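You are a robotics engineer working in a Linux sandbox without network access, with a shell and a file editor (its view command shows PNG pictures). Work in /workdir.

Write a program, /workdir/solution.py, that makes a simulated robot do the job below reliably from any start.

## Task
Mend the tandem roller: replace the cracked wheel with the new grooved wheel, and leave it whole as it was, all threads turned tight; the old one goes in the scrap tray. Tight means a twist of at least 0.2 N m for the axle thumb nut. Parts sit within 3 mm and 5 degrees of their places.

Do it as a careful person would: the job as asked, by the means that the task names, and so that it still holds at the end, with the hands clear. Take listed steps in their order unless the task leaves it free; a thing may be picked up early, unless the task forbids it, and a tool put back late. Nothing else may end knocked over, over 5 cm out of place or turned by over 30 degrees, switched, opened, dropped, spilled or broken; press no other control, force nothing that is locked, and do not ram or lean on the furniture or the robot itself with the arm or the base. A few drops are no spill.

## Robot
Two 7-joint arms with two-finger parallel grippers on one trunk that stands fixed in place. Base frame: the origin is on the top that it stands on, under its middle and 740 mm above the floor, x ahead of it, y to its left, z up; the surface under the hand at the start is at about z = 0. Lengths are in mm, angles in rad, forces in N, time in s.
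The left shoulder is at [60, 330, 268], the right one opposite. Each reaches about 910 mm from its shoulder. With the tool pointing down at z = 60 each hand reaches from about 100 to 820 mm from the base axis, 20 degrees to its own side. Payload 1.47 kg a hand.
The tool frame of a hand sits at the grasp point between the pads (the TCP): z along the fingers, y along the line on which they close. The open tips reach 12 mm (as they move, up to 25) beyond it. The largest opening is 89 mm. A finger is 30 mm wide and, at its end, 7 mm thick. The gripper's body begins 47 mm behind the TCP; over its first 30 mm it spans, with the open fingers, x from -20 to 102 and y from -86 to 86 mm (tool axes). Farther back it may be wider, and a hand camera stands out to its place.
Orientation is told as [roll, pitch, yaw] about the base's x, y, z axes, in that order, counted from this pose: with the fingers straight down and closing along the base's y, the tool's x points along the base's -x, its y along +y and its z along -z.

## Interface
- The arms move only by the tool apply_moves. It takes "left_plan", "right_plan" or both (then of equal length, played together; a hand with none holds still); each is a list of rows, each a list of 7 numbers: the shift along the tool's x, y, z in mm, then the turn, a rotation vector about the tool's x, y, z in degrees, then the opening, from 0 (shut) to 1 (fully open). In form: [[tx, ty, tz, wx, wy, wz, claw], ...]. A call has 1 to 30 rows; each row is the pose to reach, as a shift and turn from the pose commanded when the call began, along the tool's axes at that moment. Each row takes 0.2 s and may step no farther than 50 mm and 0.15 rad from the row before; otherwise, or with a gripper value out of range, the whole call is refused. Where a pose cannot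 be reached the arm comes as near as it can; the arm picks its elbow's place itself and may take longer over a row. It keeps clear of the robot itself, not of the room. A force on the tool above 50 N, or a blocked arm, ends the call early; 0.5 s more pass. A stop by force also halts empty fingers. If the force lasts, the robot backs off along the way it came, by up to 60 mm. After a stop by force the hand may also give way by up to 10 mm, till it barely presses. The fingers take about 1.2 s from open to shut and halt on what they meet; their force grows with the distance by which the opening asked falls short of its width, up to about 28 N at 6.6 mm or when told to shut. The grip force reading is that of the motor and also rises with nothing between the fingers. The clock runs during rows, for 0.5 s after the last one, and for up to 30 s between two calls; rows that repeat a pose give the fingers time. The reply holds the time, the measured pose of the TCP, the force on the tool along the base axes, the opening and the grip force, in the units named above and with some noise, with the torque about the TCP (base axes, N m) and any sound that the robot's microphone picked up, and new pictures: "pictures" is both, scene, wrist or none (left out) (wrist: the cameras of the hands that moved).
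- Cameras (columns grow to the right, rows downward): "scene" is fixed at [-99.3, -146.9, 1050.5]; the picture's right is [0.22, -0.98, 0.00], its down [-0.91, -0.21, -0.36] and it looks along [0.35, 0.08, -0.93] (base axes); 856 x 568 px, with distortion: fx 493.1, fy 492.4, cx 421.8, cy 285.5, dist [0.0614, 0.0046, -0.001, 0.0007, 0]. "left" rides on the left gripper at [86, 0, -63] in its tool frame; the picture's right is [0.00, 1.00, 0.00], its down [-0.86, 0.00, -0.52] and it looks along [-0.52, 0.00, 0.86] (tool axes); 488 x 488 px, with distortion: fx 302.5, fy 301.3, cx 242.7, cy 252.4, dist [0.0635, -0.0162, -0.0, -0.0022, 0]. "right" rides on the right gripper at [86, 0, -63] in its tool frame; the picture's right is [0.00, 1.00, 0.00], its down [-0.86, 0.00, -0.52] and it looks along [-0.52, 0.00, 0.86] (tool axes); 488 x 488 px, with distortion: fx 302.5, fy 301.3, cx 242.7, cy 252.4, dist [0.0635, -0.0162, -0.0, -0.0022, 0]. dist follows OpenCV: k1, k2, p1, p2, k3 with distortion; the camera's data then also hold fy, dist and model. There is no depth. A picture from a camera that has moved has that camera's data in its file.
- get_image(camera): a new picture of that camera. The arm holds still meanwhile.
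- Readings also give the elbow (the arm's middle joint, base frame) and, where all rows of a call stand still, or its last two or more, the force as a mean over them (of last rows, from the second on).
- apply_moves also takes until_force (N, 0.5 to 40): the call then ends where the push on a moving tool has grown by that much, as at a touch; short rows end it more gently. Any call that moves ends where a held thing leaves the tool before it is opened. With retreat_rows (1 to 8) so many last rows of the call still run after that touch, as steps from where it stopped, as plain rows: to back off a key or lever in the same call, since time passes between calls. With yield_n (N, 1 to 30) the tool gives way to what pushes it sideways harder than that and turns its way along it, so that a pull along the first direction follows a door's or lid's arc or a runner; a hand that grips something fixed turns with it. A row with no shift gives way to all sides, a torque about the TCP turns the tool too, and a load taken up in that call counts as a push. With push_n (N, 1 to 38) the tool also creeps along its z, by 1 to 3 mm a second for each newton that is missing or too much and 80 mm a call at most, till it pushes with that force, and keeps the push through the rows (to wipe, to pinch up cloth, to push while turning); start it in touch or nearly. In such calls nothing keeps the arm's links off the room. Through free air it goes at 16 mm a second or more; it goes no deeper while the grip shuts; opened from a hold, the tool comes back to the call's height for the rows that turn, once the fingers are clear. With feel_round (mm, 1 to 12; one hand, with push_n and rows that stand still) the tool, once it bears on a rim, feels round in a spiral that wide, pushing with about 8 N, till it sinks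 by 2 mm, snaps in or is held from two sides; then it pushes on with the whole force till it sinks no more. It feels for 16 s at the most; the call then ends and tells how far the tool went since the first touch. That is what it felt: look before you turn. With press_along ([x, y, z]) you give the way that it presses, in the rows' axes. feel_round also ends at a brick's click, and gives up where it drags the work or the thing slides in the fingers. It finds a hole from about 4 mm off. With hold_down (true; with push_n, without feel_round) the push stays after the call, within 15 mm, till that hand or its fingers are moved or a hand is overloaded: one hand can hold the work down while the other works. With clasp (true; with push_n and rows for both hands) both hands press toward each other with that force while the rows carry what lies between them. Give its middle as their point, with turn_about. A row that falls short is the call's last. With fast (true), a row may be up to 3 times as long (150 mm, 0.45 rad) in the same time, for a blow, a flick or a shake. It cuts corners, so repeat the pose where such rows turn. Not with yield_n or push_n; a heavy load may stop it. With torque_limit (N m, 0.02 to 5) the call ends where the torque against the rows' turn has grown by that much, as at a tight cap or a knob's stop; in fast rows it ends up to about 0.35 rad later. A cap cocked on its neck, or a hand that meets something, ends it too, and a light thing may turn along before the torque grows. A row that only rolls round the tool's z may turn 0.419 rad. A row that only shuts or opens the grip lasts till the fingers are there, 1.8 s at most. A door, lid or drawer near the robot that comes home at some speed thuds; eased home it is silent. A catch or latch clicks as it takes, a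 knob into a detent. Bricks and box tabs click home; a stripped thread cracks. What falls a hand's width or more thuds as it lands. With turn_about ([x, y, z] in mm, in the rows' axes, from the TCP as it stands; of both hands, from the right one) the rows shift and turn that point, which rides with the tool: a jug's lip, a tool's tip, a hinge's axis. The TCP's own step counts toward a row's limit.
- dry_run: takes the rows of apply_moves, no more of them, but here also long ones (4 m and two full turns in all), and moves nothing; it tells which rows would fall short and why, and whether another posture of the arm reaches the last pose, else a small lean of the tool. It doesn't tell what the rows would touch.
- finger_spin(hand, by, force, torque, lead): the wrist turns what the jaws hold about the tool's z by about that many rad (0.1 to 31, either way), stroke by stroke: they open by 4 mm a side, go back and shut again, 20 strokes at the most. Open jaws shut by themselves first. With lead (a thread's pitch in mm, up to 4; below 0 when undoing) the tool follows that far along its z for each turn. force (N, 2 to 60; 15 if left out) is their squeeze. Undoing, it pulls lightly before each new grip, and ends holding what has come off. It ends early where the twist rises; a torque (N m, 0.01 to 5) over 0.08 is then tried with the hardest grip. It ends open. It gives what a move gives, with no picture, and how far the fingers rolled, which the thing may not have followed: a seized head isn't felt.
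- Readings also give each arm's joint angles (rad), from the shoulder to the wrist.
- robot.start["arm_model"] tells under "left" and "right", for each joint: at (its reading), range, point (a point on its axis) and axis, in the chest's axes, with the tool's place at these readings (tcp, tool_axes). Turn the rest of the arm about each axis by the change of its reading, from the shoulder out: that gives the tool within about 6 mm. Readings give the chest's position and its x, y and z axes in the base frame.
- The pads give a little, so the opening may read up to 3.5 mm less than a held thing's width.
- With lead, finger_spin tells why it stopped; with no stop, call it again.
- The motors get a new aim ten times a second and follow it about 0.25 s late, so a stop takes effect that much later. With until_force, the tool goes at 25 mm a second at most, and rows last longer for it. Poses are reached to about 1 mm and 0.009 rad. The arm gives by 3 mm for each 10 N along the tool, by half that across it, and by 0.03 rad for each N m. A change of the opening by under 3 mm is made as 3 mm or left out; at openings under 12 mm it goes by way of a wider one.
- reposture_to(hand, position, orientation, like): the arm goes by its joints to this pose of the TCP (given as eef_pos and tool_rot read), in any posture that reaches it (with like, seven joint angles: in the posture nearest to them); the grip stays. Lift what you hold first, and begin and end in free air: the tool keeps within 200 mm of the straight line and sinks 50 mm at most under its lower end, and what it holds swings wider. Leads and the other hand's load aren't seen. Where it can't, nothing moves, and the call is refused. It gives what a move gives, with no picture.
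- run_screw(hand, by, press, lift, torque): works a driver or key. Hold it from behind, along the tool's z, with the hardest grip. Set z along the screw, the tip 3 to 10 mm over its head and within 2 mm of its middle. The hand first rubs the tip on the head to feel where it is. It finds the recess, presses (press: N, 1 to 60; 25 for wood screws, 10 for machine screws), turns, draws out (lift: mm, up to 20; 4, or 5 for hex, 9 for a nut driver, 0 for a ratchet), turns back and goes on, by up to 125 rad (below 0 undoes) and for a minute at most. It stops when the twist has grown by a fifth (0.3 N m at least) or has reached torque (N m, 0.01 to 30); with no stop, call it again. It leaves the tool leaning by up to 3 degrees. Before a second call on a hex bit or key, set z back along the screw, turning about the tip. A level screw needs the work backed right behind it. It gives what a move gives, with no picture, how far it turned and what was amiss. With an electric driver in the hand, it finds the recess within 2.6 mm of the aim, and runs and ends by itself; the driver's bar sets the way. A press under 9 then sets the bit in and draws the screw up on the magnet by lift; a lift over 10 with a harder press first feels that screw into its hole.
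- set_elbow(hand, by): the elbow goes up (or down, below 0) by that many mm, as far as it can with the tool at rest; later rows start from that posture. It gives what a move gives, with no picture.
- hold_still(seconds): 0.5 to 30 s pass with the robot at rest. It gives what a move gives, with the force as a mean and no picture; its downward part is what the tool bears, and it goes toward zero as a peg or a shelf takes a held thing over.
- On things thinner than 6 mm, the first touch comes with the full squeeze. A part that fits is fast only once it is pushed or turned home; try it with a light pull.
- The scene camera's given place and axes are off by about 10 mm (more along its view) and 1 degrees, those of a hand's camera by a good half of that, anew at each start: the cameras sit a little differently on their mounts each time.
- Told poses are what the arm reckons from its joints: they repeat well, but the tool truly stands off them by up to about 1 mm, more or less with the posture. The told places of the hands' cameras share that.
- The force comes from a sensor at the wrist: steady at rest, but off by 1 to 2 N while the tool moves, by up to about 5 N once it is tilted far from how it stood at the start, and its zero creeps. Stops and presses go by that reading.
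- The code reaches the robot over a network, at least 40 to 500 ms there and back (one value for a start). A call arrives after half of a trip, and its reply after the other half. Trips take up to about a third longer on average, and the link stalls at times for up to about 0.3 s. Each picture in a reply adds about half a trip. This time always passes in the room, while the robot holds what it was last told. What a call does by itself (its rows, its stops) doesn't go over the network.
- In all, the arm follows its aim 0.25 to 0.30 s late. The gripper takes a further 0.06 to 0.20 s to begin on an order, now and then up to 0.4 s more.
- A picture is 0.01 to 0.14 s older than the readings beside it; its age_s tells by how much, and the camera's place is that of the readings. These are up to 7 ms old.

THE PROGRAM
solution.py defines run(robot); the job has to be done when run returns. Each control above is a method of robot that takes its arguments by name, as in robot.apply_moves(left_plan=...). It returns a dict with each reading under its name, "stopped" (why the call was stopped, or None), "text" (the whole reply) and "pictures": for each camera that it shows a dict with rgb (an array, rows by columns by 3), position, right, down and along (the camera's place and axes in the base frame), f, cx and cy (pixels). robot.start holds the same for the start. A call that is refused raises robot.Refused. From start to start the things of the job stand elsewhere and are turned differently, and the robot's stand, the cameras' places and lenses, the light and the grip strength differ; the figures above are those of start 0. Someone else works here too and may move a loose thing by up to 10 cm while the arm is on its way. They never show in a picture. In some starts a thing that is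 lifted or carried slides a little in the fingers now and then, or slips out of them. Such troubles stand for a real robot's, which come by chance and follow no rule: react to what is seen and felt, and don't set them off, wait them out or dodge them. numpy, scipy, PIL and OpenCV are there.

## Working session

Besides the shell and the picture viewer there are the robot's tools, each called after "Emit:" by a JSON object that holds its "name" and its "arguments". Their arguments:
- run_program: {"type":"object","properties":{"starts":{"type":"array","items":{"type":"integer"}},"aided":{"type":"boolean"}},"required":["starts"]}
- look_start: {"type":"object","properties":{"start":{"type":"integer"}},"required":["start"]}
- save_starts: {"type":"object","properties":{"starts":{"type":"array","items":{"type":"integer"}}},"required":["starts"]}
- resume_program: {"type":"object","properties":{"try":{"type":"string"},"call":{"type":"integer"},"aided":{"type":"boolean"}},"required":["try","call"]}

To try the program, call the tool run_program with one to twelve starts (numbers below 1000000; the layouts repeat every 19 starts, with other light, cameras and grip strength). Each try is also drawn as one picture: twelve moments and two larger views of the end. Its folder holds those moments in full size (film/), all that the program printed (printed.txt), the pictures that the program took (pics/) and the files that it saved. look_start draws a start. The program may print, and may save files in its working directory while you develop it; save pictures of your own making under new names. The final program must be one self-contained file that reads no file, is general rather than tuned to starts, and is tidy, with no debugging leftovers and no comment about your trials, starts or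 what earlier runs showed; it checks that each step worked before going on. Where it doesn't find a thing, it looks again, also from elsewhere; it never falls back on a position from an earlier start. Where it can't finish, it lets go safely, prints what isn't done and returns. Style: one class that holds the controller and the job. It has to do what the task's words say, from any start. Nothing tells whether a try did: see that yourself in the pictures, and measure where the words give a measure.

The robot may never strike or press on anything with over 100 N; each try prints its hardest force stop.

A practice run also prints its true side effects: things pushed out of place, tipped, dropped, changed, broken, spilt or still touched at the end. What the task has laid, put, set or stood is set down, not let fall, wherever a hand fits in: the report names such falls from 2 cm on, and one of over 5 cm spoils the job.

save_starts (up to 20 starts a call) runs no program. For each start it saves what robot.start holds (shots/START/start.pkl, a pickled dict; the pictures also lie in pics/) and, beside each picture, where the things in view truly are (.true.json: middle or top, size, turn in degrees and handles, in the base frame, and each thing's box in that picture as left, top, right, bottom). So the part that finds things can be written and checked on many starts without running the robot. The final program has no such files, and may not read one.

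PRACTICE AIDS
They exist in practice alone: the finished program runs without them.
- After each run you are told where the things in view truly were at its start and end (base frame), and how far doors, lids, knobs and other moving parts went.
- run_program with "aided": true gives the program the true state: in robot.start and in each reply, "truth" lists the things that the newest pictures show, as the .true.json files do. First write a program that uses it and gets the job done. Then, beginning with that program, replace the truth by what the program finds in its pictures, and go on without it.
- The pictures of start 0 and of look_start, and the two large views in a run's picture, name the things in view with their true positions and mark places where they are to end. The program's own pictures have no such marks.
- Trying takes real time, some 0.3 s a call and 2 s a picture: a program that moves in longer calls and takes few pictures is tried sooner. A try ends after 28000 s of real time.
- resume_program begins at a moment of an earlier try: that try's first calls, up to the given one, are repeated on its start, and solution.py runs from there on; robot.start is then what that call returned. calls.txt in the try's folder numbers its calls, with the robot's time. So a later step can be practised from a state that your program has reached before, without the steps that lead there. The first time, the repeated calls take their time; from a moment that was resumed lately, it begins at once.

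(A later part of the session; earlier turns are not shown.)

```bash
cd /workdir; sed -n 1,420p src/e_job.py
```

```text
    # ------------------------------------------------------------------ finding things

    def panorama(self):
        """Pictures all round from where the hand is."""
        views = []
        for roll in (140, 70, 0, -70, -140):
            self.roll(roll - self.roll_at(self.here()))
            views.append(self.look())
        return views

    def survey(self):
        """Find the roller, the leaflet, the tray and the new wheel, and choose the arm."""
        views = [self.view('scene', self.robot.start['pictures']['scene'])]
        for self.hand in HANDS:
            self.get_ready()
        bench = self.grid(pose(400, 0), 720, 6)
        for shift in ((0, 0), (-140, 110), (90, 150)):
            views.append(self.look('scene'))
            for self.hand, inward in zip(HANDS, (-1, 1)):
                self.travel(pose(shift[0], inward * shift[1]) @ self.home())
                views += self.panorama()
                self.travel(self.home())
            found = [self.agreed([self.roller_sightings(view, bench) for view in views]),
                     self.agreed([self.sightings(view, TRAY, self.grid(pose(400, 0), 720, 12), 10)
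                                  for view in views]),
                     self.agreed([self.sightings(view, NEW_WHEEL, bench, 6) for view in views])]
            if all(found):
                break
        else:
            raise RuntimeError('the roller, the tray or the new wheel is nowhere to be seen')
        self.overview = views
        self.roller, self.tray, wheel = (places[0] for places in found)
        self.leaflet = self.find_leaflet(views)
        self.new_wheel = self.add_part('new wheel', NEW_WHEEL, wheel, 'bench')

        def effort(hand):
            lean = sum(abs(self.least_lean(self.roller @ pose(x), hand)) for x in (-50, 50))
            return lean, self.polar(self.roller, hand)[0]
        self.main_hand, self.hand = sorted(HANDS, key=effort)
        self.use(self.main_hand)

    def measure_roller(self):
        """Look at the nuts from all round: that places the studs and the camera on its hand."""
        self.opening[self.hand] = 75
        bearing = self.polar(self.roller)[1]
        views = []
        for roll, high, aside in ((140, 0, 0), (105, 1, 25), (70, 0, -15), (35, 1, -25), (0, 0, 0),
                                  (-35, 1, 25), (-70, 0, 15), (-105, 1, -25), (-140, 0, 0)):
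            for z in (190, 150, 118) if high else (118,):
                goal = pose(*self.roller[:2, 3], z, bearing + roll) @ pose(-10, aside)
                if self.clearance(goal, 75) >= 14 and self.route(goal):
                    self.travel(goal)
                    views.append(self.look())
                    break
        for spread in (8, 1.5):
            self.calibrate(views, spread)
        self.roller = max((self.roller, self.roller @ pose(yaw=180)), key=lambda frame: sum(
            self.outline_match(view, COVER, frame @ pose(0, COVER_Y, COVER_Z), 3, 'bench')[0]
            for view in views))
        self.leaflet = self.find_leaflet(self.overview + views[1::2])

    def calibrate(self, views, spread):
        marks = []
        for view in views:
            roller, _ = self.refine(
                lambda poses: sum(self.outline_match(view, NUT, poses @ pose(x, 0, NUT_Z), margin)
                                  for x in (-STUD_X, STUD_X) for margin in (3, 9)),
                self.roller, [spread, spread, 0, 0, 0, spread / 2])
            for x in (-STUD_X, STUD_X):
                nut, match = self.sharpen(view, NUT, roller @ pose(x, 0, NUT_Z), [1, 1, 0, 0, 0, 0])
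                if match > 0.5:
                    marks.append((view, x, self.project(view, raised(nut, NUT.height)[:3, 3])))
        if len(marks) < 5:
            raise RuntimeError('the nuts of the roller cannot be made out')

        def misses(guess):
            roller = self.roller @ pose(*guess[6:8], NUT_Z + NUT.height, guess[8])
            pixels = [self.project(view, (roller @ pose(x))[:3, 3], motion(guess[:6])) - pixel
                      for view, x, pixel in marks]
            return np.append(np.ravel(pixels) / 0.5, guess[:6] / [5, 5, 10, 0.6, 0.6, 0.6])
        best = least_squares(misses, np.zeros(9), loss='soft_l1', f_scale=1.5)
        self.note('calibrate', len(marks), best.x, np.std(best.fun[:-6]) * 0.5)
        self.mount[self.hand] = motion(best.x[:6])
        self.roller = self.roller @ pose(*best.x[6:8], 0, best.x[8])

    def facing_out(self, frame, yaws):
        """The yaws, those first that turn the camera away from the nearest part of the robot."""
        x, y = min((frame[:2, 3] - column for column in self.columns), key=norm)
        return sorted(yaws, key=lambda yaw: abs(wrap(yaw - np.degrees(np.arctan2(y, x)))))

    def hand_poses(self, frame, height, yaws=None, lean_too=False):
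        """Hand poses this high over a place: upright where the arm allows, else leaning."""
        bearing = self.polar(frame)[1]
        least = self.least_lean(frame)
        groups = []
        if abs(least) < 3:
            any_yaw = bearing + np.arange(-135, 136, 15)
            groups.append(pose(*raised(frame, height)[:3, 3],
                               self.facing_out(frame, any_yaw if yaws is None else yaws)))
        if lean_too:
            side = 1 if self.polar(frame)[0] > np.mean(REACH) else -1
            for extra in (3, 7, 12, 18):
                upright = pose(*frame[:3, 3], self.facing_out(frame, [bearing] if yaws is None else yaws))
                groups.append([self.outward(place, least + side * extra) @ pose(z=height)
                               for place in upright])
        return groups

    def choose(self, groups, opening, but=None, back=60, least_room=1):
        """The roomiest pose of the first group that has one which the arm can get down to."""
        for group in groups:
            rooms = self.clearance(group, opening, but)
            for index in np.argsort(-rooms, kind='stable'):
                goal = group[index]
                if rooms[index] >= least_room and self.route(
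                        raised(goal, back), raised(goal, back / 2), goal):
                    return goal
        return None

    def recognise(self, view, shape, near, radius, others=()):
        """The pose of a thing that lies flat on the bench, or None."""
        step = 8 if len(shape.yaws) > 1 else 4
        for _, frame in self.sightings(view, shape, self.grid(near, radius, step), step):
            if all(apart(frame, other) > 20 for other in (*others, self.roller @ pose(y=COVER_Y))):
                turn = 3 if len(shape.yaws) > 1 else 0
                frames = [frame, frame @ pose(yaw=180)] if shape is COVER else [frame]
                fits = [self.sharpen(view, shape, start, [4, 4, 0, 0, 0, turn], 'bench')
                        for start in frames]
                frame, match = max(fits, key=lambda fit: self.rim_match(view, shape.top, fit[0])[0])
                self.note('recognise', shape.colour, frame, match)
                if match > 0.55:
                    return frame
        return None

    def views_round(self, near, height):
        """Pictures of a place from three sides, as far as the arm allows."""
        self.opening[self.hand] = FULL_OPENING
        radius, bearing = self.polar(near)
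        spot = pose(*self.shoulder[self.hand], 0, bearing) @ pose(np.clip(radius, 230, 660))
        way = 1 if self.roll_at(self.here()) > 0 else -1
        views = []
        for rolls in ((115, 75), (0, 30, -30), (-115, -75)):
            places = [pose(*spot[:2, 3], height + up, bearing + way * roll) @ pose(back)
                      for up, back in ((0, 0), (0, -45), (130, 0)) for roll in rolls]
            goal = self.choose([[place] for place in places], FULL_OPENING, back=0, least_room=14)
            if goal is not None:
                self.travel(goal)
                views.append(self.look())
        return views

    def likes_of(self, part):
        """Where the other parts of the same shape are."""
        return [other.pose for other in self.parts if other.shape is part.shape and other is not part]

    def spot(self, views, part, near, radius):
        """The best match of a part in these pictures, whichever way up, and its pose."""
        shape = part.shape
        step = max(shape.width / 7, radius / 60)
        middles = (self.grid(near, radius, step)[:, None] @ pose(z=np.arange(5, 58, step)))
        middles = middles.reshape(-1, 4, 4)

        def tint(reach):
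            points = circle(reach, 6)[0]
            return np.mean([self.sample(view, shape.colour, middles, points) for view in views], (0, 2))
        if len(views) < 2:
            return 0, near
        core = tint(3 if shape is COVER else shape.width / 4)
        likely = np.argsort(0.6 * tint(0.9 * shape.width) - core)
        middles = middles[likely[core[likely] > (0.65 if shape is COVER else 0.45)][:3000]]
        if not len(middles):
            return 0, near
        match, frame = self.fit_any_way_up(views, shape, middles, self.likes_of(part))
        self.note('spot', shape.colour, frame, match, len(middles))
        return match, frame

    def locate(self, part):
        """Look for a lost part from ever higher up, then from close by; note how it lies."""
        near, fits = part.pose, []
        for height in (135, 250, 420):
            match, frame = self.spot(self.views_round(near, height), part, near, 1.2 * height)
            if match > 0.55 and (height > 135 or apart(frame, near) > 55):
                fits.append((match - 0.3, frame))
                match, frame = self.spot(self.views_round(frame, 135), part, frame, 45)
            fits.append((match, frame))
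            match, frame = max(fits, key=lambda fit: fit[0])
            if match > 0.9:
                break
        shape = part.shape
        if match < (0.5 if shape is COVER else 0.65):
            raise RuntimeError('it is nowhere to be seen')
        if shape is not NUT and tilt_of(frame) > 90:
            frame = frame @ pose(z=shape.height) @ pitched(180)
        x, y, z = (inv(self.tray) @ frame @ pose(z=shape.height / 2))[:3, 3]
        askew = abs(wrap(yaw_of(frame) - yaw_of(part.seat))) if shape is COVER else 0
        part.pose, part.place = frame, 'astray'
        if shape is OLD_WHEEL and abs(x) < 55 and abs(y) < 40 and z < 31:
            part.place = 'tray'
        elif apart(frame, part.seat) < 3.5 and max(tilt_of(frame), 3 * askew) < 15:
            part.pose = raised(part.seat, max(frame[2, 3] - part.seat[2, 3], 0))
            part.place = 'roller'
        elif tilt_of(frame) < 9 and frame[2, 3] < 2.5:
            part.pose = pose(*frame[:2, 3], 0, yaw_of(frame))
        self.note('located', part.place, part.pose)

    def find_cracked_wheel(self):
        """Which of the two wheels is the browned one."""
        yaws = yaw_of(self.roller) + np.array([-90, 90, -45, 45, 135, -135])
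        for yaw in self.facing_out(self.roller, yaws):
            goal = self.choose([[pose(*self.roller[:2, 3], 112, yaw)]], 60, back=0)
            if goal is not None:
                self.travel(goal)
                view = self.look()
                tops = self.roller @ pose([-STUD_X, STUD_X], 0, WHEEL_Z + OLD_WHEEL.height)
                brown, white = (self.sample(view, colour, tops, circle(19)[0]).mean(1)
                                for colour in ('brown', 'white'))
                self.note('wheels', brown, white)
                worn = brown - white
                if abs(worn[0] - worn[1]) > 0.6:
                    return np.argmax(worn)
        raise RuntimeError('it is not clear which wheel is cracked')

    # ------------------------------------------------------------------ taking and laying

    def grasp_yaws(self, shape, frame, on_roller):
        """The hand's yaws for a part: across the cover, and along the roller for what is in it."""
        if shape is COVER:
            return yaw_of(frame) + self.cover_yaws
        if on_roller and shape is not NUT:
            return yaw_of(self.roller) + np.array([-90, 90])
        return None

    def hand_for(self, frame, wanted):
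        if abs(self.least_lean(frame, wanted)) <= 15:
            return wanted
        return min(HANDS, key=lambda hand: abs(self.least_lean(frame, hand)))

    def square_grasp(self, part):
        """The hand's pose for taking a part that lies level, or None; sets the opening."""
        shape, on_roller = part.shape, part.place == 'roller'
        groups = self.hand_poses(part.pose, shape.grasp, self.grasp_yaws(shape, part.pose, on_roller),
                                 lean_too=not on_roller and shape is not COVER)
        hull = self.hull(shape.width)
        groups = [[raised(goal, max(1.5 - placed(goal, hull)[:, 2].min(), 0)) for goal in group]
                  for group in groups]
        for spare in (13,) if on_roller else (28, 12):
            self.opening[self.hand] = shape.width + spare
            goal = self.choose(groups, shape.width + spare, part, least_room=1 if on_roller else 4)
            if goal is not None:
                return goal
        return None

    def odd_grasp(self, part):
        """The hand's pose for a part that lies tilted or hemmed in, or None; sets the opening."""
        shape, axis = part.shape, part.pose[:3, 2]
        band = placed(part.pose, np.outer(shape.band, [0, 0, 1]))
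        body = placed(part.pose, shape.body)
        heading = np.degrees(np.arctan2(axis[1], axis[0]))
        yaws = heading + np.arange(0, 360, 15)
        if shape is COVER:
            yaws = yaw_of(part.pose) + np.array([0, 180])
        options = []
        for tip, yaw in product({0, min(20, tilt_of(part.pose)), min(40, tilt_of(part.pose))}, yaws):
            toward = yaw if axis[2] < -0.98 else heading
            turned = pose(*band.mean(0), toward) @ pitched(-tip) @ pose(yaw=yaw - toward)
            up = axis @ turned[:3, :3]
            askew = np.degrees(np.arcsin(min(abs(up[1]), 1)))
            if shape is COVER and askew > 14:
                continue
            left_over = abs(levelling(up) - np.clip(levelling(up), *PITCH_RANGE))
            cost = askew + 0.3 * left_over + 0.1 * tip + 12 * (not self.wrist_is_free(turned))
            width = np.ptp(body @ turned[:3, 1])
            for spare, margin, penalty in ((14, 4.5, 0), (7, 2.5, 14), (5, 1, 30)):
                shifts = np.array([3, -3, 9, -9] + [25, -25, 45, -45] * (shape is COVER))
                goals = turned @ pose(shifts, 0, tip_depth(width) - 5)
                points = placed(goals, np.vstack([self.hull(width), self.hull(width + spare)]))
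                rise = np.maximum(self.depth_in(points, margin, part), -points[..., 2]).max(1)
                for shift, goal, by in zip(shifts, goals, np.maximum(rise + 1.5, 0)):
                    goal = raised(goal, by)
                    held = placed(inv(goal), band)[:, 2].max() + tip_depth(width)
                    tried = sum(np.allclose(goal[:3, :3], miss[:3, :3], atol=0.3)
                                and apart(goal, miss) < 10 for miss in part.misses)
                    if held > 2.5 and width + spare < FULL_OPENING:
                        extra = penalty + 0.3 * abs(shift - 3) + 0.5 * by + 25 * tried
                        options.append((cost + extra, width + spare, [goal]))
        path = self.cheapest(options)
        return path[0] if path else None

    def cheapest(self, options):
        """Of (cost, opening, path), the best path that the arm can take, or None; sets the opening."""
        failed = []
        for _, opening, path in sorted(options, key=lambda option: option[0]):
            if not any(np.allclose(path[0][:3, :3], other[:3, :3]) for other in failed):
                self.opening[self.hand] = opening
                if self.route(raised(path[0], 60), raised(path[0], 30), *path):
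                    self.note('odd', path, opening, _)
                    return path
                failed.append(path[0])
        return None

    def drag(self, part):
        """Press shut fingers on a part that cannot be gripped, and draw it out into the open."""
        shape = part.shape
        body = placed(part.pose, shape.body)
        heading = yaw_of(part.pose if shape is COVER else self.roller)
        spots = part.pose @ pose([0, -50, 50] if shape is COVER else [0], 0, shape.height / 2)
        options = []
        for shift, way in zip(*circle(36, 24)):
            cost = (self.random.uniform(0, 4) + abs(self.least_lean(pose(*shift) @ part.pose))
                    + 60 * np.mean(self.depth_in(body + shift / 3, 0.1, part) > 2)
                    + 30 * np.mean(self.depth_in(body * [1, 1, 0] + shift, 18, part) > 0)
                    + 5 * (shape is COVER) * abs(way @ part.pose[:3, 0]))
            for spot, turn in product(spots, (0, 180, 90, -90)):
                start = self.outward(pose(*spot[:3, 3], heading + turn), self.least_lean(spot))
                path = list(pose(*np.outer(shift, (0, 0.5, 1))) @ start @ pose(z=tip_depth(0)))
                if self.overlap(path, 0, 2, part).max() <= 0:
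                    extra = 0.1 * apart(spot, spots[0]) + 0.05 * (turn % 180)
                    options.append((cost + extra, 0, path))
        path = self.cheapest(options)
        if path:
            self.travel(raised(path[0], 60))
            part.place = 'lost'
            if self.feel(path[0], 5, step=3):
                goal = path[-1] @ inv(path[0]) @ self.here()
                self.play(self.line(goal, step=2), push_n=5, until_force=12)

    def approach(self, part):
        """Hover over a part and see just where it is; give the hand's pose for the grasp."""
        shape = part.shape
        for _ in range(4):
            level = part.place == 'roller' or part.pose[2, 3] == 0
            goal = self.square_grasp(part) if level else None
            if goal is None and part.place != 'roller':
                part.place = 'astray'
                goal = self.odd_grasp(part) if len(part.misses) < 2 else None
                if goal is None:
                    self.drag(part)
                    part.misses = []
            if goal is None:
                raise RuntimeError('the hand cannot get at it')
            self.travel(raised(goal, 60))
            if part.place == 'astray':
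                return goal
            view, expected = self.look(), part.pose
            if part.place == 'roller':
                turn = 0.5 if shape is COVER else 0
                seen, match = self.sharpen(view, shape, expected, [1, 1, 0, 0, 0, turn])
                self.note('on roller', shape.colour, seen, match)
                if match < 0.4 or apart(seen, expected) > 4:
                    return goal
            else:
                seen = self.recognise(view, shape, expected, 130, self.likes_of(part))
                if seen is None:
                    break
            turn = wrap(yaw_of(seen) - yaw_of(expected)) if shape is COVER else 0
            part.pose = pose(*seen[:2, 3], expected[2, 3], yaw_of(expected) + turn)
            if apart(part.pose, expected) < 15 and abs(turn) < 8:
                return part.pose @ inv(expected) @ goal
        part.place = 'lost'
        raise RuntimeError('it is not where it was')

    def close_on(self, part):
        self.jaws(0)
        self.grip_width = self.reading('width')
        least, most = (8, 80) if part.place == 'astray' else part.shape.width + np.array([-4.5, 4.5])
        if not least < self.grip_width < most:
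            part.place = 'lost'
            raise RuntimeError('the fingers did not close on it')

    def take(self, part):
        """Pick a part up from where it is; a nut on its stud is undone first."""
        goal = self.approach(part)
        part.misses.append(goal)
        self.settle(raised(goal, 50 if part.place == 'astray' else part.shape.height + 8))
        if self.feel(goal, 6, step=4):
            part.place = 'lost'
            raise RuntimeError('the fingers met something on the way down')
        self.settle(goal)
        if part.shape is NUT and part.place == 'roller':
            self.undo(part)
        else:
            self.close_on(part)
        self.load, self.grip = part, inv(self.here()) @ part.pose
        if part.shape is not COVER:
            self.grip[:3, :3] = pitched(-levelling(self.grip[:3, 2]))[:3, :3]
        self.grip[1, 3] = 0
        if part.shape is COVER and part.place == 'roller':
            self.cover_yaws = np.round([-yaw_of(self.grip) / 180]) * 180
        rise = max(STUD_TOP + 8 - part.pose[2, 3], 5) if part.place != 'bench' else 20
        self.sure = part.place != 'astray' or part.pose[2, 3] == 0
        part.place = 'hand'
        self.note('hold', part)
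        start = self.here()
        if self.feel(raised(start, rise), 9, step=3):
            self.feel(start, 5)
            self.let_go(part, 'lost')
            raise RuntimeError('it does not lift freely')
        part.misses = []

    def let_go(self, part, place, spare=12):
        part.place, self.load = place, None
        self.jaws(min(max(self.grip_width, part.shape.width) + spare, FULL_OPENING))
        self.follow(self.line(raised(self.here(), 45)))

    def held_squarely(self):
        offset = self.grip[:3, 3] + [0, 0, self.load.shape.grasp]
        return self.sure and tilt_of(self.grip) < 2.5 and norm(offset) < 3

    def bench_places(self, part, hands):
        """Free places on the bench that these hands reach, those with a short, clear way first."""
        step, half = 5, 100
        x, y = (np.mgrid[-half:half + 1, -half:half + 1] * step + self.roller[:2, 3, None, None])
        cells = pose(x.ravel(), y.ravel())
        bare = np.max([self.sample(view, 'bench', cells, np.zeros((1, 3))) for view in self.overview], 0)
        bare = cv2.medianBlur(np.uint8(bare.reshape(x.shape) > 0.5), 3)
        room = step * cv2.distanceTransform(np.pad(bare, 1), cv2.DIST_L2, 5)[1:-1, 1:-1]
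        places = self.grid(self.roller, 400, 20)
        if part.shape is COVER:
            places = np.concatenate([places @ pose(yaw=yaw_of(self.roller) + turn) for turn in (0, 90)])
        spots = placed(places, np.outer((-60, 0, 60) if part.shape is COVER else (0,), (1, 0, 0)))
        index = np.rint((spots[..., :2] - self.roller[:2, 3]) / step).astype(int) + half
        good = room[index[..., 0], index[..., 1]].min(1) > 55
```

```bash
cd /workdir; sed -n '421,$p' src/e_job.py; cat dev/drive.py
```

```text
        for hand in hands:
            radius = norm(places[:, :2, 3] - self.shoulder[hand], axis=1)
            good &= (radius > REACH[0] + 50) & (radius < REACH[1] - 50)
        for column in self.columns:
            good &= norm(spots[..., :2] - column, axis=-1).min(1) > 215
        for taken in self.taken:
            good &= apart(places, taken) > 100
        cost = apart(places, self.roller) + 0.3 * apart(places, self.here())
        across = inv(self.roller) @ places      # the cover's way is straight across the roller
        if part.shape is COVER:
            cost += 2 * np.abs(across[:, 0, 3]) + 60 * np.abs(across[:, 1, 0])
        elif part.shape is NUT:
            cost += 3 * np.maximum(135 - np.abs(across[:, 0, 3]), 0)
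        halfway = spots[..., :2] + (self.roller - places)[:, None, :2, 3] / 2
        for other in self.parts:
            if other is not part and other.place == 'bench':
                good &= norm(spots[..., :2] - other.pose[:2, 3], axis=-1).min(1) > 75
                cost += 3 * np.maximum(65 - norm(halfway - other.pose[:2, 3], axis=-1).min(1), 0)
        return places[good][np.argsort(cost[good])]

    def lay(self, part, goal, place, spare=12):
        """Lower the part in the hand until it rests, and let go."""
        self.travel(raised(goal, 45))
        self.feel(raised(goal, 12), 4, step=4)
        rests = self.feel(raised(goal, -10), 4) and self.here()[2, 3] < goal[2, 3] + 11
        if self.sure and not rests:
            self.sure = False
            self.taken.append(goal)
            raise RuntimeError('it does not come to rest where it should')
        rest = self.here() @ self.grip
        part.pose = pose(*rest[:2, 3], TRAY_FLOOR if place == 'tray' else 0, yaw_of(rest))
        self.let_go(part, place if self.sure else 'lost', spare)

    def park(self, part, for_hand=None):
        """Set the part in the hand down on a free place on the bench, as level as may be."""
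        opening = min(part.shape.width + 22, FULL_OPENING)
        level = pitched(np.clip(levelling(self.grip[:3, 2]), *PITCH_RANGE))
        level = pose(*-(level @ self.grip)[:2, 3]) @ level
        level = raised(level, -placed(level, self.hull(self.grip_width))[:, 2].min())
        yaws = np.arange(0, 360, 180 if part.shape is COVER else 30)
        again = pose(yaw=self.cover_yaws[0] + yaw_of(self.grip) if part.shape is COVER else 0)
        tried = []
        for place in self.bench_places(part, {self.hand, for_hand or self.hand}):
            if len(tried) > 40 or any(apart(place, other) < 35 for other in tried):
                continue
            goals = [goal for goal in place @ pose(yaw=yaws) @ level if self.wrist_is_free(goal)
                     and max(abs(self.roll_at(goal)), abs(self.roll_at(goal @ again))) < 120]
            if goals:
                goals = [goal for goal, depth in zip(goals, self.overlap(goals, opening, 25))
                         if depth <= 0]
            if goals:
                goals.sort(key=lambda goal: abs(self.roll_at(goal) - self.roll_at(self.here())))
                goal = self.choose([goals[:3]], opening, back=45)
                if goal is not None:
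                    return self.lay(part, goal, 'bench')
                tried.append(place)
        raise RuntimeError('there is no free place on the bench')

    def view_tray(self):
        """Hover over the tray and see where it stands now."""
        for _ in range(4):
            goal = self.choose(self.hand_poses(self.tray, 128, lean_too=True)
                               + self.hand_poses(self.tray, 105), self.opening[self.hand], back=0)
            if goal is None:
                raise RuntimeError('the hand cannot get over the tray')
            self.travel(goal)
            view = self.look()
            seen = self.recognise(view, TRAY, self.tray, 130)
            if seen is not None and apart(seen, self.tray) < 25:
                self.tray = seen
                return view
            for height in (200, 380):
                for view in self.views_round(self.tray, height) if seen is None else ():
                    seen = self.recognise(view, TRAY, self.tray, height) if seen is None else seen
            if seen is None:
                raise RuntimeError('the tray is nowhere to be seen')
            self.tray = seen
        raise RuntimeError('the tray is not found at rest')

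    def scrap(self, wheel):
        """Lay the wheel in the hand into the tray and see that it lies there."""
        self.view_tray()
        yaws = yaw_of(self.tray) + np.array([90, -90, 0, 180])
        inward = pose(*self.shoulder[self.hand])
        places = sorted(self.tray @ pose([0, -12, 12], 0, TRAY_FLOOR), key=lambda place: (
            round(abs(self.least_lean(place))), apart(place, self.tray), apart(place, inward)))
        groups = [[goal @ pose(*-self.grip[:2, 3]) for goal in group] for place in places[:2]
                  for group in self.hand_poses(place, -self.grip[2, 3], yaws, lean_too=True)]
        groups = [[raised(goal, TRAY_FLOOR - placed(goal, self.hull(48))[:, 2].min()) for goal in group]
                  for group in groups]
        goal = self.choose(groups, wheel.shape.width + 8, back=45, least_room=4)
        if goal is None:
            raise RuntimeError('the hand cannot get into the tray')
        self.lay(wheel, goal, 'tray', spare=8)
        self.check_scrapped(wheel)

    def check_scrapped(self, wheel):
        view = self.view_tray()
        found = self.sightings(view, OLD_WHEEL, self.grid(self.tray, 50, 4, TRAY_FLOOR), 4, None)
        self.note('scrapped', found[:1])
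        if not found or found[0][0] < 0.4:
            wheel.place = 'lost'
            raise RuntimeError('it does not lie in the tray')
        wheel.pose = found[0][1]

    # ------------------------------------------------------------------ threads

    def roll_range(self, nut):
        """How far the hand can roll either way where it is."""
        start, now = self.here(), self.roll_at(self.here())
        ends = []
        for way in (-1, 1):
            turns = way * np.arange(0, WRIST_LIMIT - way * now + 1, 10.0)
            poses = start @ pose(yaw=turns)
            blocked = self.overlap(poses, NUT.width + 13, 14, nut) > 0
            short = self.first_short(poses)
            count = min(np.argmax(blocked) if blocked.any() else len(turns),
                        len(turns) if short is None else short - 1)
            ends.append(now + turns[max(count - 1, 0)])
        if ends[1] - ends[0] < 50:
            raise RuntimeError('the hand has no room to turn')
        return ends

    def regrip(self, nut, roll):
        """Open, roll back and take the nut again, squarely on its axis."""
        if self.opening[self.hand] == 0:
            self.jaws(NUT.width + 11)
        self.roll(roll - self.roll_at(self.here()))
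        self.settle(pose(*raised(nut.pose, NUT.grasp)[:3, 3], yaw_of(self.here())))
        self.close_on(nut)

    def stroke(self, nut, to_roll, **options):
        """Turn the nut, following its thread; tell whether the turn was stopped."""
        before = self.roll_at(self.here())
        stopped = self.roll(to_roll - before, LEAD * (to_roll - before) / 360, **options)
        climb = LEAD * (self.roll_at(self.here()) - before) / 360
        nut.pose[2, 3] = np.clip(nut.pose[2, 3] + climb, NUT_Z, THREAD_START)
        nut.turns += abs(climb) / LEAD
        return stopped

    def undo(self, nut):
        """Turn a nut until a light pull lifts it; it ends in the fingers."""
        low, high = self.roll_range(nut)
        nut.turns = 0
        while nut.turns < 12:
            self.regrip(nut, low)
            if self.stroke(nut, high):
                raise RuntimeError('the hand met something while it turned the nut')
            start = self.here()
            if nut.pose[2, 3] > THREAD_START - 0.3 and not self.feel(raised(start, 6), 4, step=1):
                nut.pose = raised(nut.pose, self.here()[2, 3] - start[2, 3])
                return
        raise RuntimeError('the nut does not come off')

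    def tighten(self, nut):
        """Run a nut down from the start of its thread, and turn it tight."""
        low, high = self.roll_range(nut)
        nut.turns = 0
        if self.roll_at(self.here()) < low + 30:
            self.regrip(nut, high)
        while not self.stroke(nut, low, torque_limit=0.15,
                              step=23.5 if nut.pose[2, 3] > NUT_Z + 1.2 else 11):
            if nut.turns > THREAD_START - NUT_Z + 3:
                raise RuntimeError('the nut does not get tight')
            self.regrip(nut, high)
        self.note('ran down', nut.turns)
        if nut.turns < THREAD_START - NUT_Z - 1.5:
            raise RuntimeError('the nut jams on its thread')
        twist = self.turn_on(nut, low, high)
        if twist < 1.25 * TIGHT:
            twist = max(twist, self.turn_on(nut, low, high))
        if twist < 1.05 * TIGHT:
            raise RuntimeError('the nut is not tight enough')
        nut.pose[2, 3] = NUT_Z

    def turn_on(self, nut, low, high):
        """Turn a seated nut on in small steps; give the greatest twist that it took."""
        self.jaws(NUT.width + 11)
        slack = self.reading('ft_torque')[2]
        self.regrip(nut, min(high, max(self.roll_at(self.here()), low + 130)))
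        twist = 0
        for count in range(min(int((self.roll_at(self.here()) - low) / 5), 26)):
            self.roll(-5)
            twist = max(twist, self.reading('ft_torque')[2] - slack)
            if twist > 1.45 * TIGHT or (count > 14 and twist > 1.25 * TIGHT):
                break
        self.note('twist', twist, count)
        return twist

    # ------------------------------------------------------------------ putting on the studs

    def see_grip(self):
        """Check that the part lies in the fingers as it was taken; if it slid, set it down."""
        part, expected = self.load, self.here() @ self.grip
        view = self.look()
        seen, _ = self.sharpen(view, part.shape, expected, [2.5, 0.7, 0, 0, 0, 0])
        shift = (inv(self.here()) @ seen)[0, 3] - self.grip[0, 3]
        match = self.rim_match(view, part.shape.top, seen)[0]
        self.note('grip', shift, match, _)
        if abs(shift) > 2.4 + part.doubts or match < 0.33 - 0.05 * part.doubts:
            part.doubts += 1
            self.sure = False
            raise RuntimeError('it slid in the fingers')
        self.grip[0, 3] += shift / 2

    def find_seat(self, goal, gap):
        """Lower the hand gently here and there till it gets down; give the offset, or None."""
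        places, gaps = list(SEARCH), []
        while places:
            aside = places.pop(0)
            self.settle(pose(*aside[:2], gap + 2.5) @ goal)
            self.feel(raised(self.here(), goal[2, 3] - 5 - self.here()[2, 3]), 7, step=2.5)
            gap = self.here()[2, 3] - goal[2, 3]
            self.note('gap', gap, aside)
            if gap < 2.5:
                return aside
            if gap < min(gaps, default=0) - 1:      # on the chamfer: the hole is close by
                places = [*(aside + 0.8 * SEARCH[1:8]), *places]
            gaps.append(gap)
        return None

    def mount_part(self, part):
        """Put the part in the hand over its stud or studs, down to its seat."""
        seat = part.seat if part.shape is not NUT else pose(*part.seat[:2, 3], THREAD_START)
        yaws = self.grasp_yaws(part.shape, seat, True)
        if part.shape is COVER:
            yaws = [yaw_of(seat) - yaw_of(self.grip)]
        over = STUD_TOP + 10 - seat[2, 3]
        part.place = 'roller'
        goal = self.choose(self.hand_poses(seat, part.shape.grasp, yaws), part.shape.width + 12,
                           part, back=over)
        part.place = 'hand'
        if goal is None:
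            self.sure = False
            raise RuntimeError('the hand cannot get to its seat')
        self.travel(raised(goal, over))
        self.see_grip()
        goal = goal @ pose(*-self.grip[:3, 3] - [0, 0, part.shape.grasp])
        aside = self.find_seat(goal, over - 7.5)
        if aside is None:
            self.follow(self.line(raised(goal, over)))
            self.sure = False
            raise RuntimeError('it does not go down to its seat')
        part.pose = pose(*aside) @ seat
        if part.shape is NUT:
            part.place, self.load = 'roller', None
            self.tighten(part)
        self.let_go(part, 'roller')

    # ------------------------------------------------------------------ the job

    def back_off(self):
        """After a mishap, free the hand and lift it clear."""
        if self.load is None and self.opening[self.hand] == 0:
            self.jaws(min(self.reading('width') + 12, FULL_OPENING))
        if self.here()[2, 3] < 90:
            self.feel(raised(self.here(), 90 - self.here()[2, 3]), 15, step=4)

    def lies_free(self, part):
        return (part.place == 'astray' and part.pose[2, 3] == 0 and not self.least_lean(part.pose)
                and self.depth_in(placed(part.pose, part.shape.body), 40, part).max() <= 0)

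    def step_with(self, part, deliver):
        """Do the next thing that brings a part on; tell whether it has arrived."""
        hand = self.main_hand
        if deliver == self.scrap and abs(self.least_lean(self.tray, hand)) > 30:
            hand = self.hand_for(self.tray, hand)
        if part.place == 'lost':
            self.locate(part)
            if deliver == self.park and self.lies_free(part):
                part.place = 'bench'
        elif part.place == 'tray' or (part.place == 'bench' and deliver == self.park):
            return True
        elif self.load is None:
            self.use(hand if part.place == 'roller' else self.hand_for(part.pose, hand))
            self.take(part)
        elif self.hand == hand and self.held_squarely():
            deliver(part)
            return True
        else:
            self.park(part, hand)
        return False

    def transfer(self, part, deliver):
        """Bring a part from wherever it is to where it belongs, trying again after mishaps."""
        troubles = []
        for _ in range(45):
            try:
                if self.step_with(part, deliver):
                    return
            except RuntimeError as trouble:
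                self.note('TROUBLE', part.name, str(trouble))
                troubles.append(str(trouble))
                if troubles.count(str(trouble)) > 7:
                    break
                with suppress(RuntimeError):
                    self.back_off()
        raise RuntimeError(f'the {part.name}: {troubles[-1] if troubles else "it does not lie level"}')

    def add_part(self, name, shape, frame, place='roller'):
        self.parts.append(SimpleNamespace(name=name, shape=shape, pose=frame.copy(), place=place,
                                          seat=frame, doubts=0, misses=[]))
        return self.parts[-1]

    def open_roller(self):
        self.cover = self.add_part('cover', COVER, self.roller @ pose(0, COVER_Y, COVER_Z))
        self.nuts, self.spacers, self.wheels = (
            [self.add_part(name, shape, self.roller @ pose(x, 0, z)) for x in (-STUD_X, STUD_X)]
            for name, shape, z in (('thumb nut', NUT, NUT_Z), ('spacer', SPACER, SPACER_Z),
                                   ('wheel', NEW_WHEEL, WHEEL_Z)))
        for part in (*self.nuts, self.cover):
            self.transfer(part, self.park)

    def remove_cracked_wheel(self):
        self.stud = self.find_cracked_wheel()
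        wheel = self.wheels[self.stud]
        wheel.name, wheel.shape, self.new_wheel.seat = 'cracked wheel', OLD_WHEEL, wheel.seat
        self.transfer(self.spacers[self.stud], self.park)
        self.transfer(wheel, self.scrap)

    def fit_new_wheel(self):
        for part in (self.new_wheel, self.spacers[self.stud]):
            self.transfer(part, self.mount_part)

    def close_roller(self):
        for part in (self.cover, *self.nuts):
            self.transfer(part, self.mount_part)

    def inspect(self):
        """See from several sides that the cover and the nuts sit in their places."""
        views = self.views_round(self.roller, 150)
        self.travel(self.home())
        for part in (self.cover, *self.nuts):
            matches = [self.sharpen(view, part.shape, part.seat, [1, 1, 0, 0, 0, 0]) for view in views]
            self.note('inspect', part, [(apart(frame, part.seat), match) for frame, match in matches])
            if sum(match > 0.4 and apart(frame, part.seat) < 3 for frame, match in matches) < len(views) / 2:
                raise RuntimeError(f'the {part.name} is not seen in its place')

    def give_up(self):
        """Set down what the hand holds, and lift the hand clear."""
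        with suppress(RuntimeError):
            if self.load:
                self.park(self.load)
        with suppress(RuntimeError):
            if self.load:
                self.feel(raised(self.here(), -self.here()[2, 3]), 4)
                self.let_go(self.load, 'astray')
        with suppress(RuntimeError):
            self.back_off()

    def mend(self):
        steps = [('find the roller, the tray and the new wheel', self.survey),
                 ('measure the roller', self.measure_roller),
                 ('take off the nuts and the cover', self.open_roller),
                 ('lay the cracked wheel in the scrap tray', self.remove_cracked_wheel),
                 ('fit the new wheel and its spacer', self.fit_new_wheel),
                 ('put the cover on and turn the nuts tight', self.close_roller),
                 ('check the mended roller', self.inspect)]
        for index, (_, step) in enumerate(steps):
            try:
                step()
            except Exception as trouble:
                self.note('FAILED', trouble)
                print(f'Stopped: {trouble}. Not done:', '; '.join(name for name, _ in steps[index:]))
                self.give_up()
                return
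        print('The roller is mended, and the cracked wheel lies in the scrap tray.')

    def note(self, *things):
        pass

DROPS = {}
BIAS = 0
COVER_DROPS = 6
class Dev(RollerMender):
    def note(s,*a):
        s.robot.log('##',*[_fmt(x) for x in a])
        if a[0]=='TROUBLE':
            s.robot.troubles.append(f'{s.robot.n}:{a[1][:6]}:{a[2][:34]}')
        if a[0]=='FAILED': s.robot.log(_tb.format_exc())
        if a[0]=='gap' and a[1]>2.5: s.robot.troubles.append('p')
        if a[0]=='twist': s.robot.troubles.append('tw%.2f'%a[1])
        if a[0] in('recognise','on roller','grip','hold','spot') and s.robot.start.get('truth'):
            p=a[2][:2,3] if a[0]=='spot' else s.here()[:2,3]; T=[t for t in s.robot.lasttruth if 'centre' in t and t['name'] not in('leaflet','tandem roller carriage') and norm(np.array(t['centre'][:2])-p)<45]
            s.robot.log('   truth',*[f"{t['name'][:7]}{t['centre']}y{t['yaw']}t{t['tilt']}" for t in T])
    def look(s,camera=None):
        v=RollerMender.look(s,camera)
        if s.load: s.robot.meta[-1]['grip']=s.grip.copy()
        return v
    def spot(s,views,part,near,radius):
        s.robot.meta[-1]['spot']=dict(n=len(views),shape=part.shape.colour,near=near.copy(),radius=radius,others=s.likes_of(part),roller=s.roller,tray=s.tray)
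        out=RollerMender.spot(s,views,part,near,radius); s.robot.meta[-1]['spot']['out']=out; return out
    def step_with(s,part,deliver):
        if not hasattr(part,'drops'): part.drops=DROPS.get(part.shape.colour,0); s.rng=getattr(s,'rng',None) or np.random.default_rng(int(abs(s.roller[0,3])*1000)+21)
        if s.load is not None and s.hand==s.main_hand and s.held_squarely() and part.drops>0:
            part.drops-=1; r=s.rng; here=s.here()
            at=s.roller@pose(r.uniform(-70,70),r.choice([-22,8,38])+r.uniform(-14,14),60+part.shape.grasp)
            for turn in (0,30,-30,60,-60):
                goal=pose(*at[:3,3],yaw_of(here)+turn)@pitched(r.uniform(-10,10))
                if s.route(goal): break
            else: return False
            s.travel(goal); s.robot.log('## DROP',part.name,_fmt(inv(s.roller)@goal)); part.pose=s.here()@s.grip; s.load=None; part.place='lost'
            s.jaws(min(part.shape.width+30,88)); s.command('hold_still',seconds=1.0); s.robot.troubles.append('D'); return False
        return RollerMender.step_with(s,part,deliver)
    def transfer(s,part,deliver):
        for k in range(4):
            try: return RollerMender.transfer(s,part,deliver)
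            except RuntimeError as e:
                if not DROPS or 'lie level' not in str(e): raise
    def mount_part(s,part):
        if not BIAS: return RollerMender.mount_part(s,part)
        seat=part.seat; a=s.rng.uniform(0,6.3); part.seat=pose(BIAS*np.cos(a),BIAS*np.sin(a))@seat
        try: return RollerMender.mount_part(s,part)
        finally: part.seat=seat
    def let_fall(s,part):
        r=s.rng; here=s.here()
        at=s.roller@pose(r.uniform(-12,12),8+r.choice([-1,1])*r.uniform(3,58),57+part.shape.grasp)
        yaws=sorted([yaw_of(s.roller),yaw_of(s.roller)+180],key=lambda y:abs(s.roll_at(pose(*at[:3,3],y))))
        goal=pose(*at[:3,3],yaws[0]+r.uniform(-8,8))
        s.travel(goal); s.robot.log('## DROP',part.name,_fmt(inv(s.roller)@goal)); part.pose=s.here()@s.grip; s.load=None; part.place='lost'
        s.jaws(min(part.shape.width+30,88)); s.command('hold_still',seconds=1.0); s.robot.troubles.append('D')
    def remove_cracked_wheel(s):
        if not COVER_DROPS: return RollerMender.remove_cracked_wheel(s)
        for k in range(COVER_DROPS):
            RollerMender.transfer(s,s.cover,s.let_fall); RollerMender.transfer(s,s.cover,s.park)
        raise RuntimeError('TEST OVER')
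def run(robot):
    t=Tap(robot); t.troubles=[]; m=Dev(t); t.ctl=m
    m.mend(); print(*t.troubles[:40]); t.done()
```

```bash
cd /workdir; ls runs | tail -12; cat dev/lg.sh; cat dev/hook.py
```

```text
023_start93
023_start95
025_start162
026_start162
027_start0
027_start1
027_start10
027_start12
027_start14
027_start2
027_start37
027_start6
#!/bin/bash
# lg.sh RUN FROM TO
awk -v a=$2 -v b=$3 '$1+0>=a && $1+0<=b' /workdir/runs/$1/log.txt | sed -e 's/<transfer.* \([lr] \[\)/ \1/; s/<fetch//; s/first_short<//; s/hand would fall short: row/SHORT/' | cut -c1-${4:-210}

# ---- development harness
import pickle as _pickle, time as _time, traceback as _tb
class Tap:
    def __init__(s, robot):
        s._r=robot; s.start=robot.start; s.Refused=robot.Refused; s.n=0; s.f=open('log.txt','w'); s.meta=[]; s.ctl=None; s.truth={}; s.clock=0; s.lasttruth=robot.start.get('truth')
    def log(s,*a):
        print(s.n,round(s.clock,1),*a,file=s.f,flush=True)
    def where(s):
        import sys
        f=sys._getframe(2); out=[]
        while f:
            if f.f_code.co_name not in ('command','play','call','<genexpr>','<listcomp>','run','<lambda>','wrapped') and f.f_globals is globals(): out.append(f.f_code.co_name)
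            f=f.f_back
        return '<'.join(out[:4])
    def __getattr__(s,name):
        def call(**kw):
            w=s.where()
            try: rep=getattr(s._r,name)(**kw)
            except s._r.Refused as e:
                s.log('REFUSED',name,w,str(e)[:300]); raise
            s.n+=1; h=s.ctl.hand if s.ctl else 'left'
            if 'clock' in rep: s.clock=rep['clock']
            if rep.get('truth'): s.lasttruth=rep['truth']
            extra=[l[:330] for l in rep['text'].split('\n') if not l.startswith(('left_','right_','chest','clock','left joints','right joints'))]
            if name=='get_image':
                c=kw['camera']; p=rep['pictures'][c]
                s.meta.append(dict(n=s.n,camera=c,where=w,position=np.array(p['position']),hand=s.ctl.here(),truth=rep.get('truth'),opening=s.ctl.opening[h],load=s.ctl.load.name if s.ctl.load else None,mount={k:v.copy() for k,v in s.ctl.mount.items()}))
                s.log('pic',c,w)
            elif name=='dry_run': s.log('dry',w,*[e[:200] for e in extra if 'short' in e])
            else:
                s.ctl.state=rep; fr=s.ctl.here(); y,l=yaw_and_lean(fr)
                s.log(name[:6],w,h[0],rep[h+'_eef_pos'],'yaw %.1f lean %.1f'%(y,norm(l)),'F',rep[h+'_force'],'Tz',rep[h+'_ft_torque'][2],'w',rep[h+'_width'],'g',rep[h+'_grasp_force'],'q',np.round(rep[h+'_joint angles'],1).tolist(),*extra)
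            return rep
        return call
    def done(s):
        _pickle.dump(s.meta,open('meta.pkl','wb')); s.f.close()
def _fmt(x):
    if isinstance(x,np.ndarray):
        if x.shape==(4,4): return '<%.1f %.1f %.1f y%.1f l%.1f>'%(*x[:3,3],yaw_of(x),norm(yaw_and_lean(x)[1]))
        return str(np.round(x,2).tolist())
    if isinstance(x,(float,np.floating)): return '%.2f'%x
    if isinstance(x,(list,tuple)): return '['+', '.join(_fmt(y) for y in x)+']'
    if isinstance(x,SimpleNamespace): return getattr(x,'name','?')
    return str(x)
```

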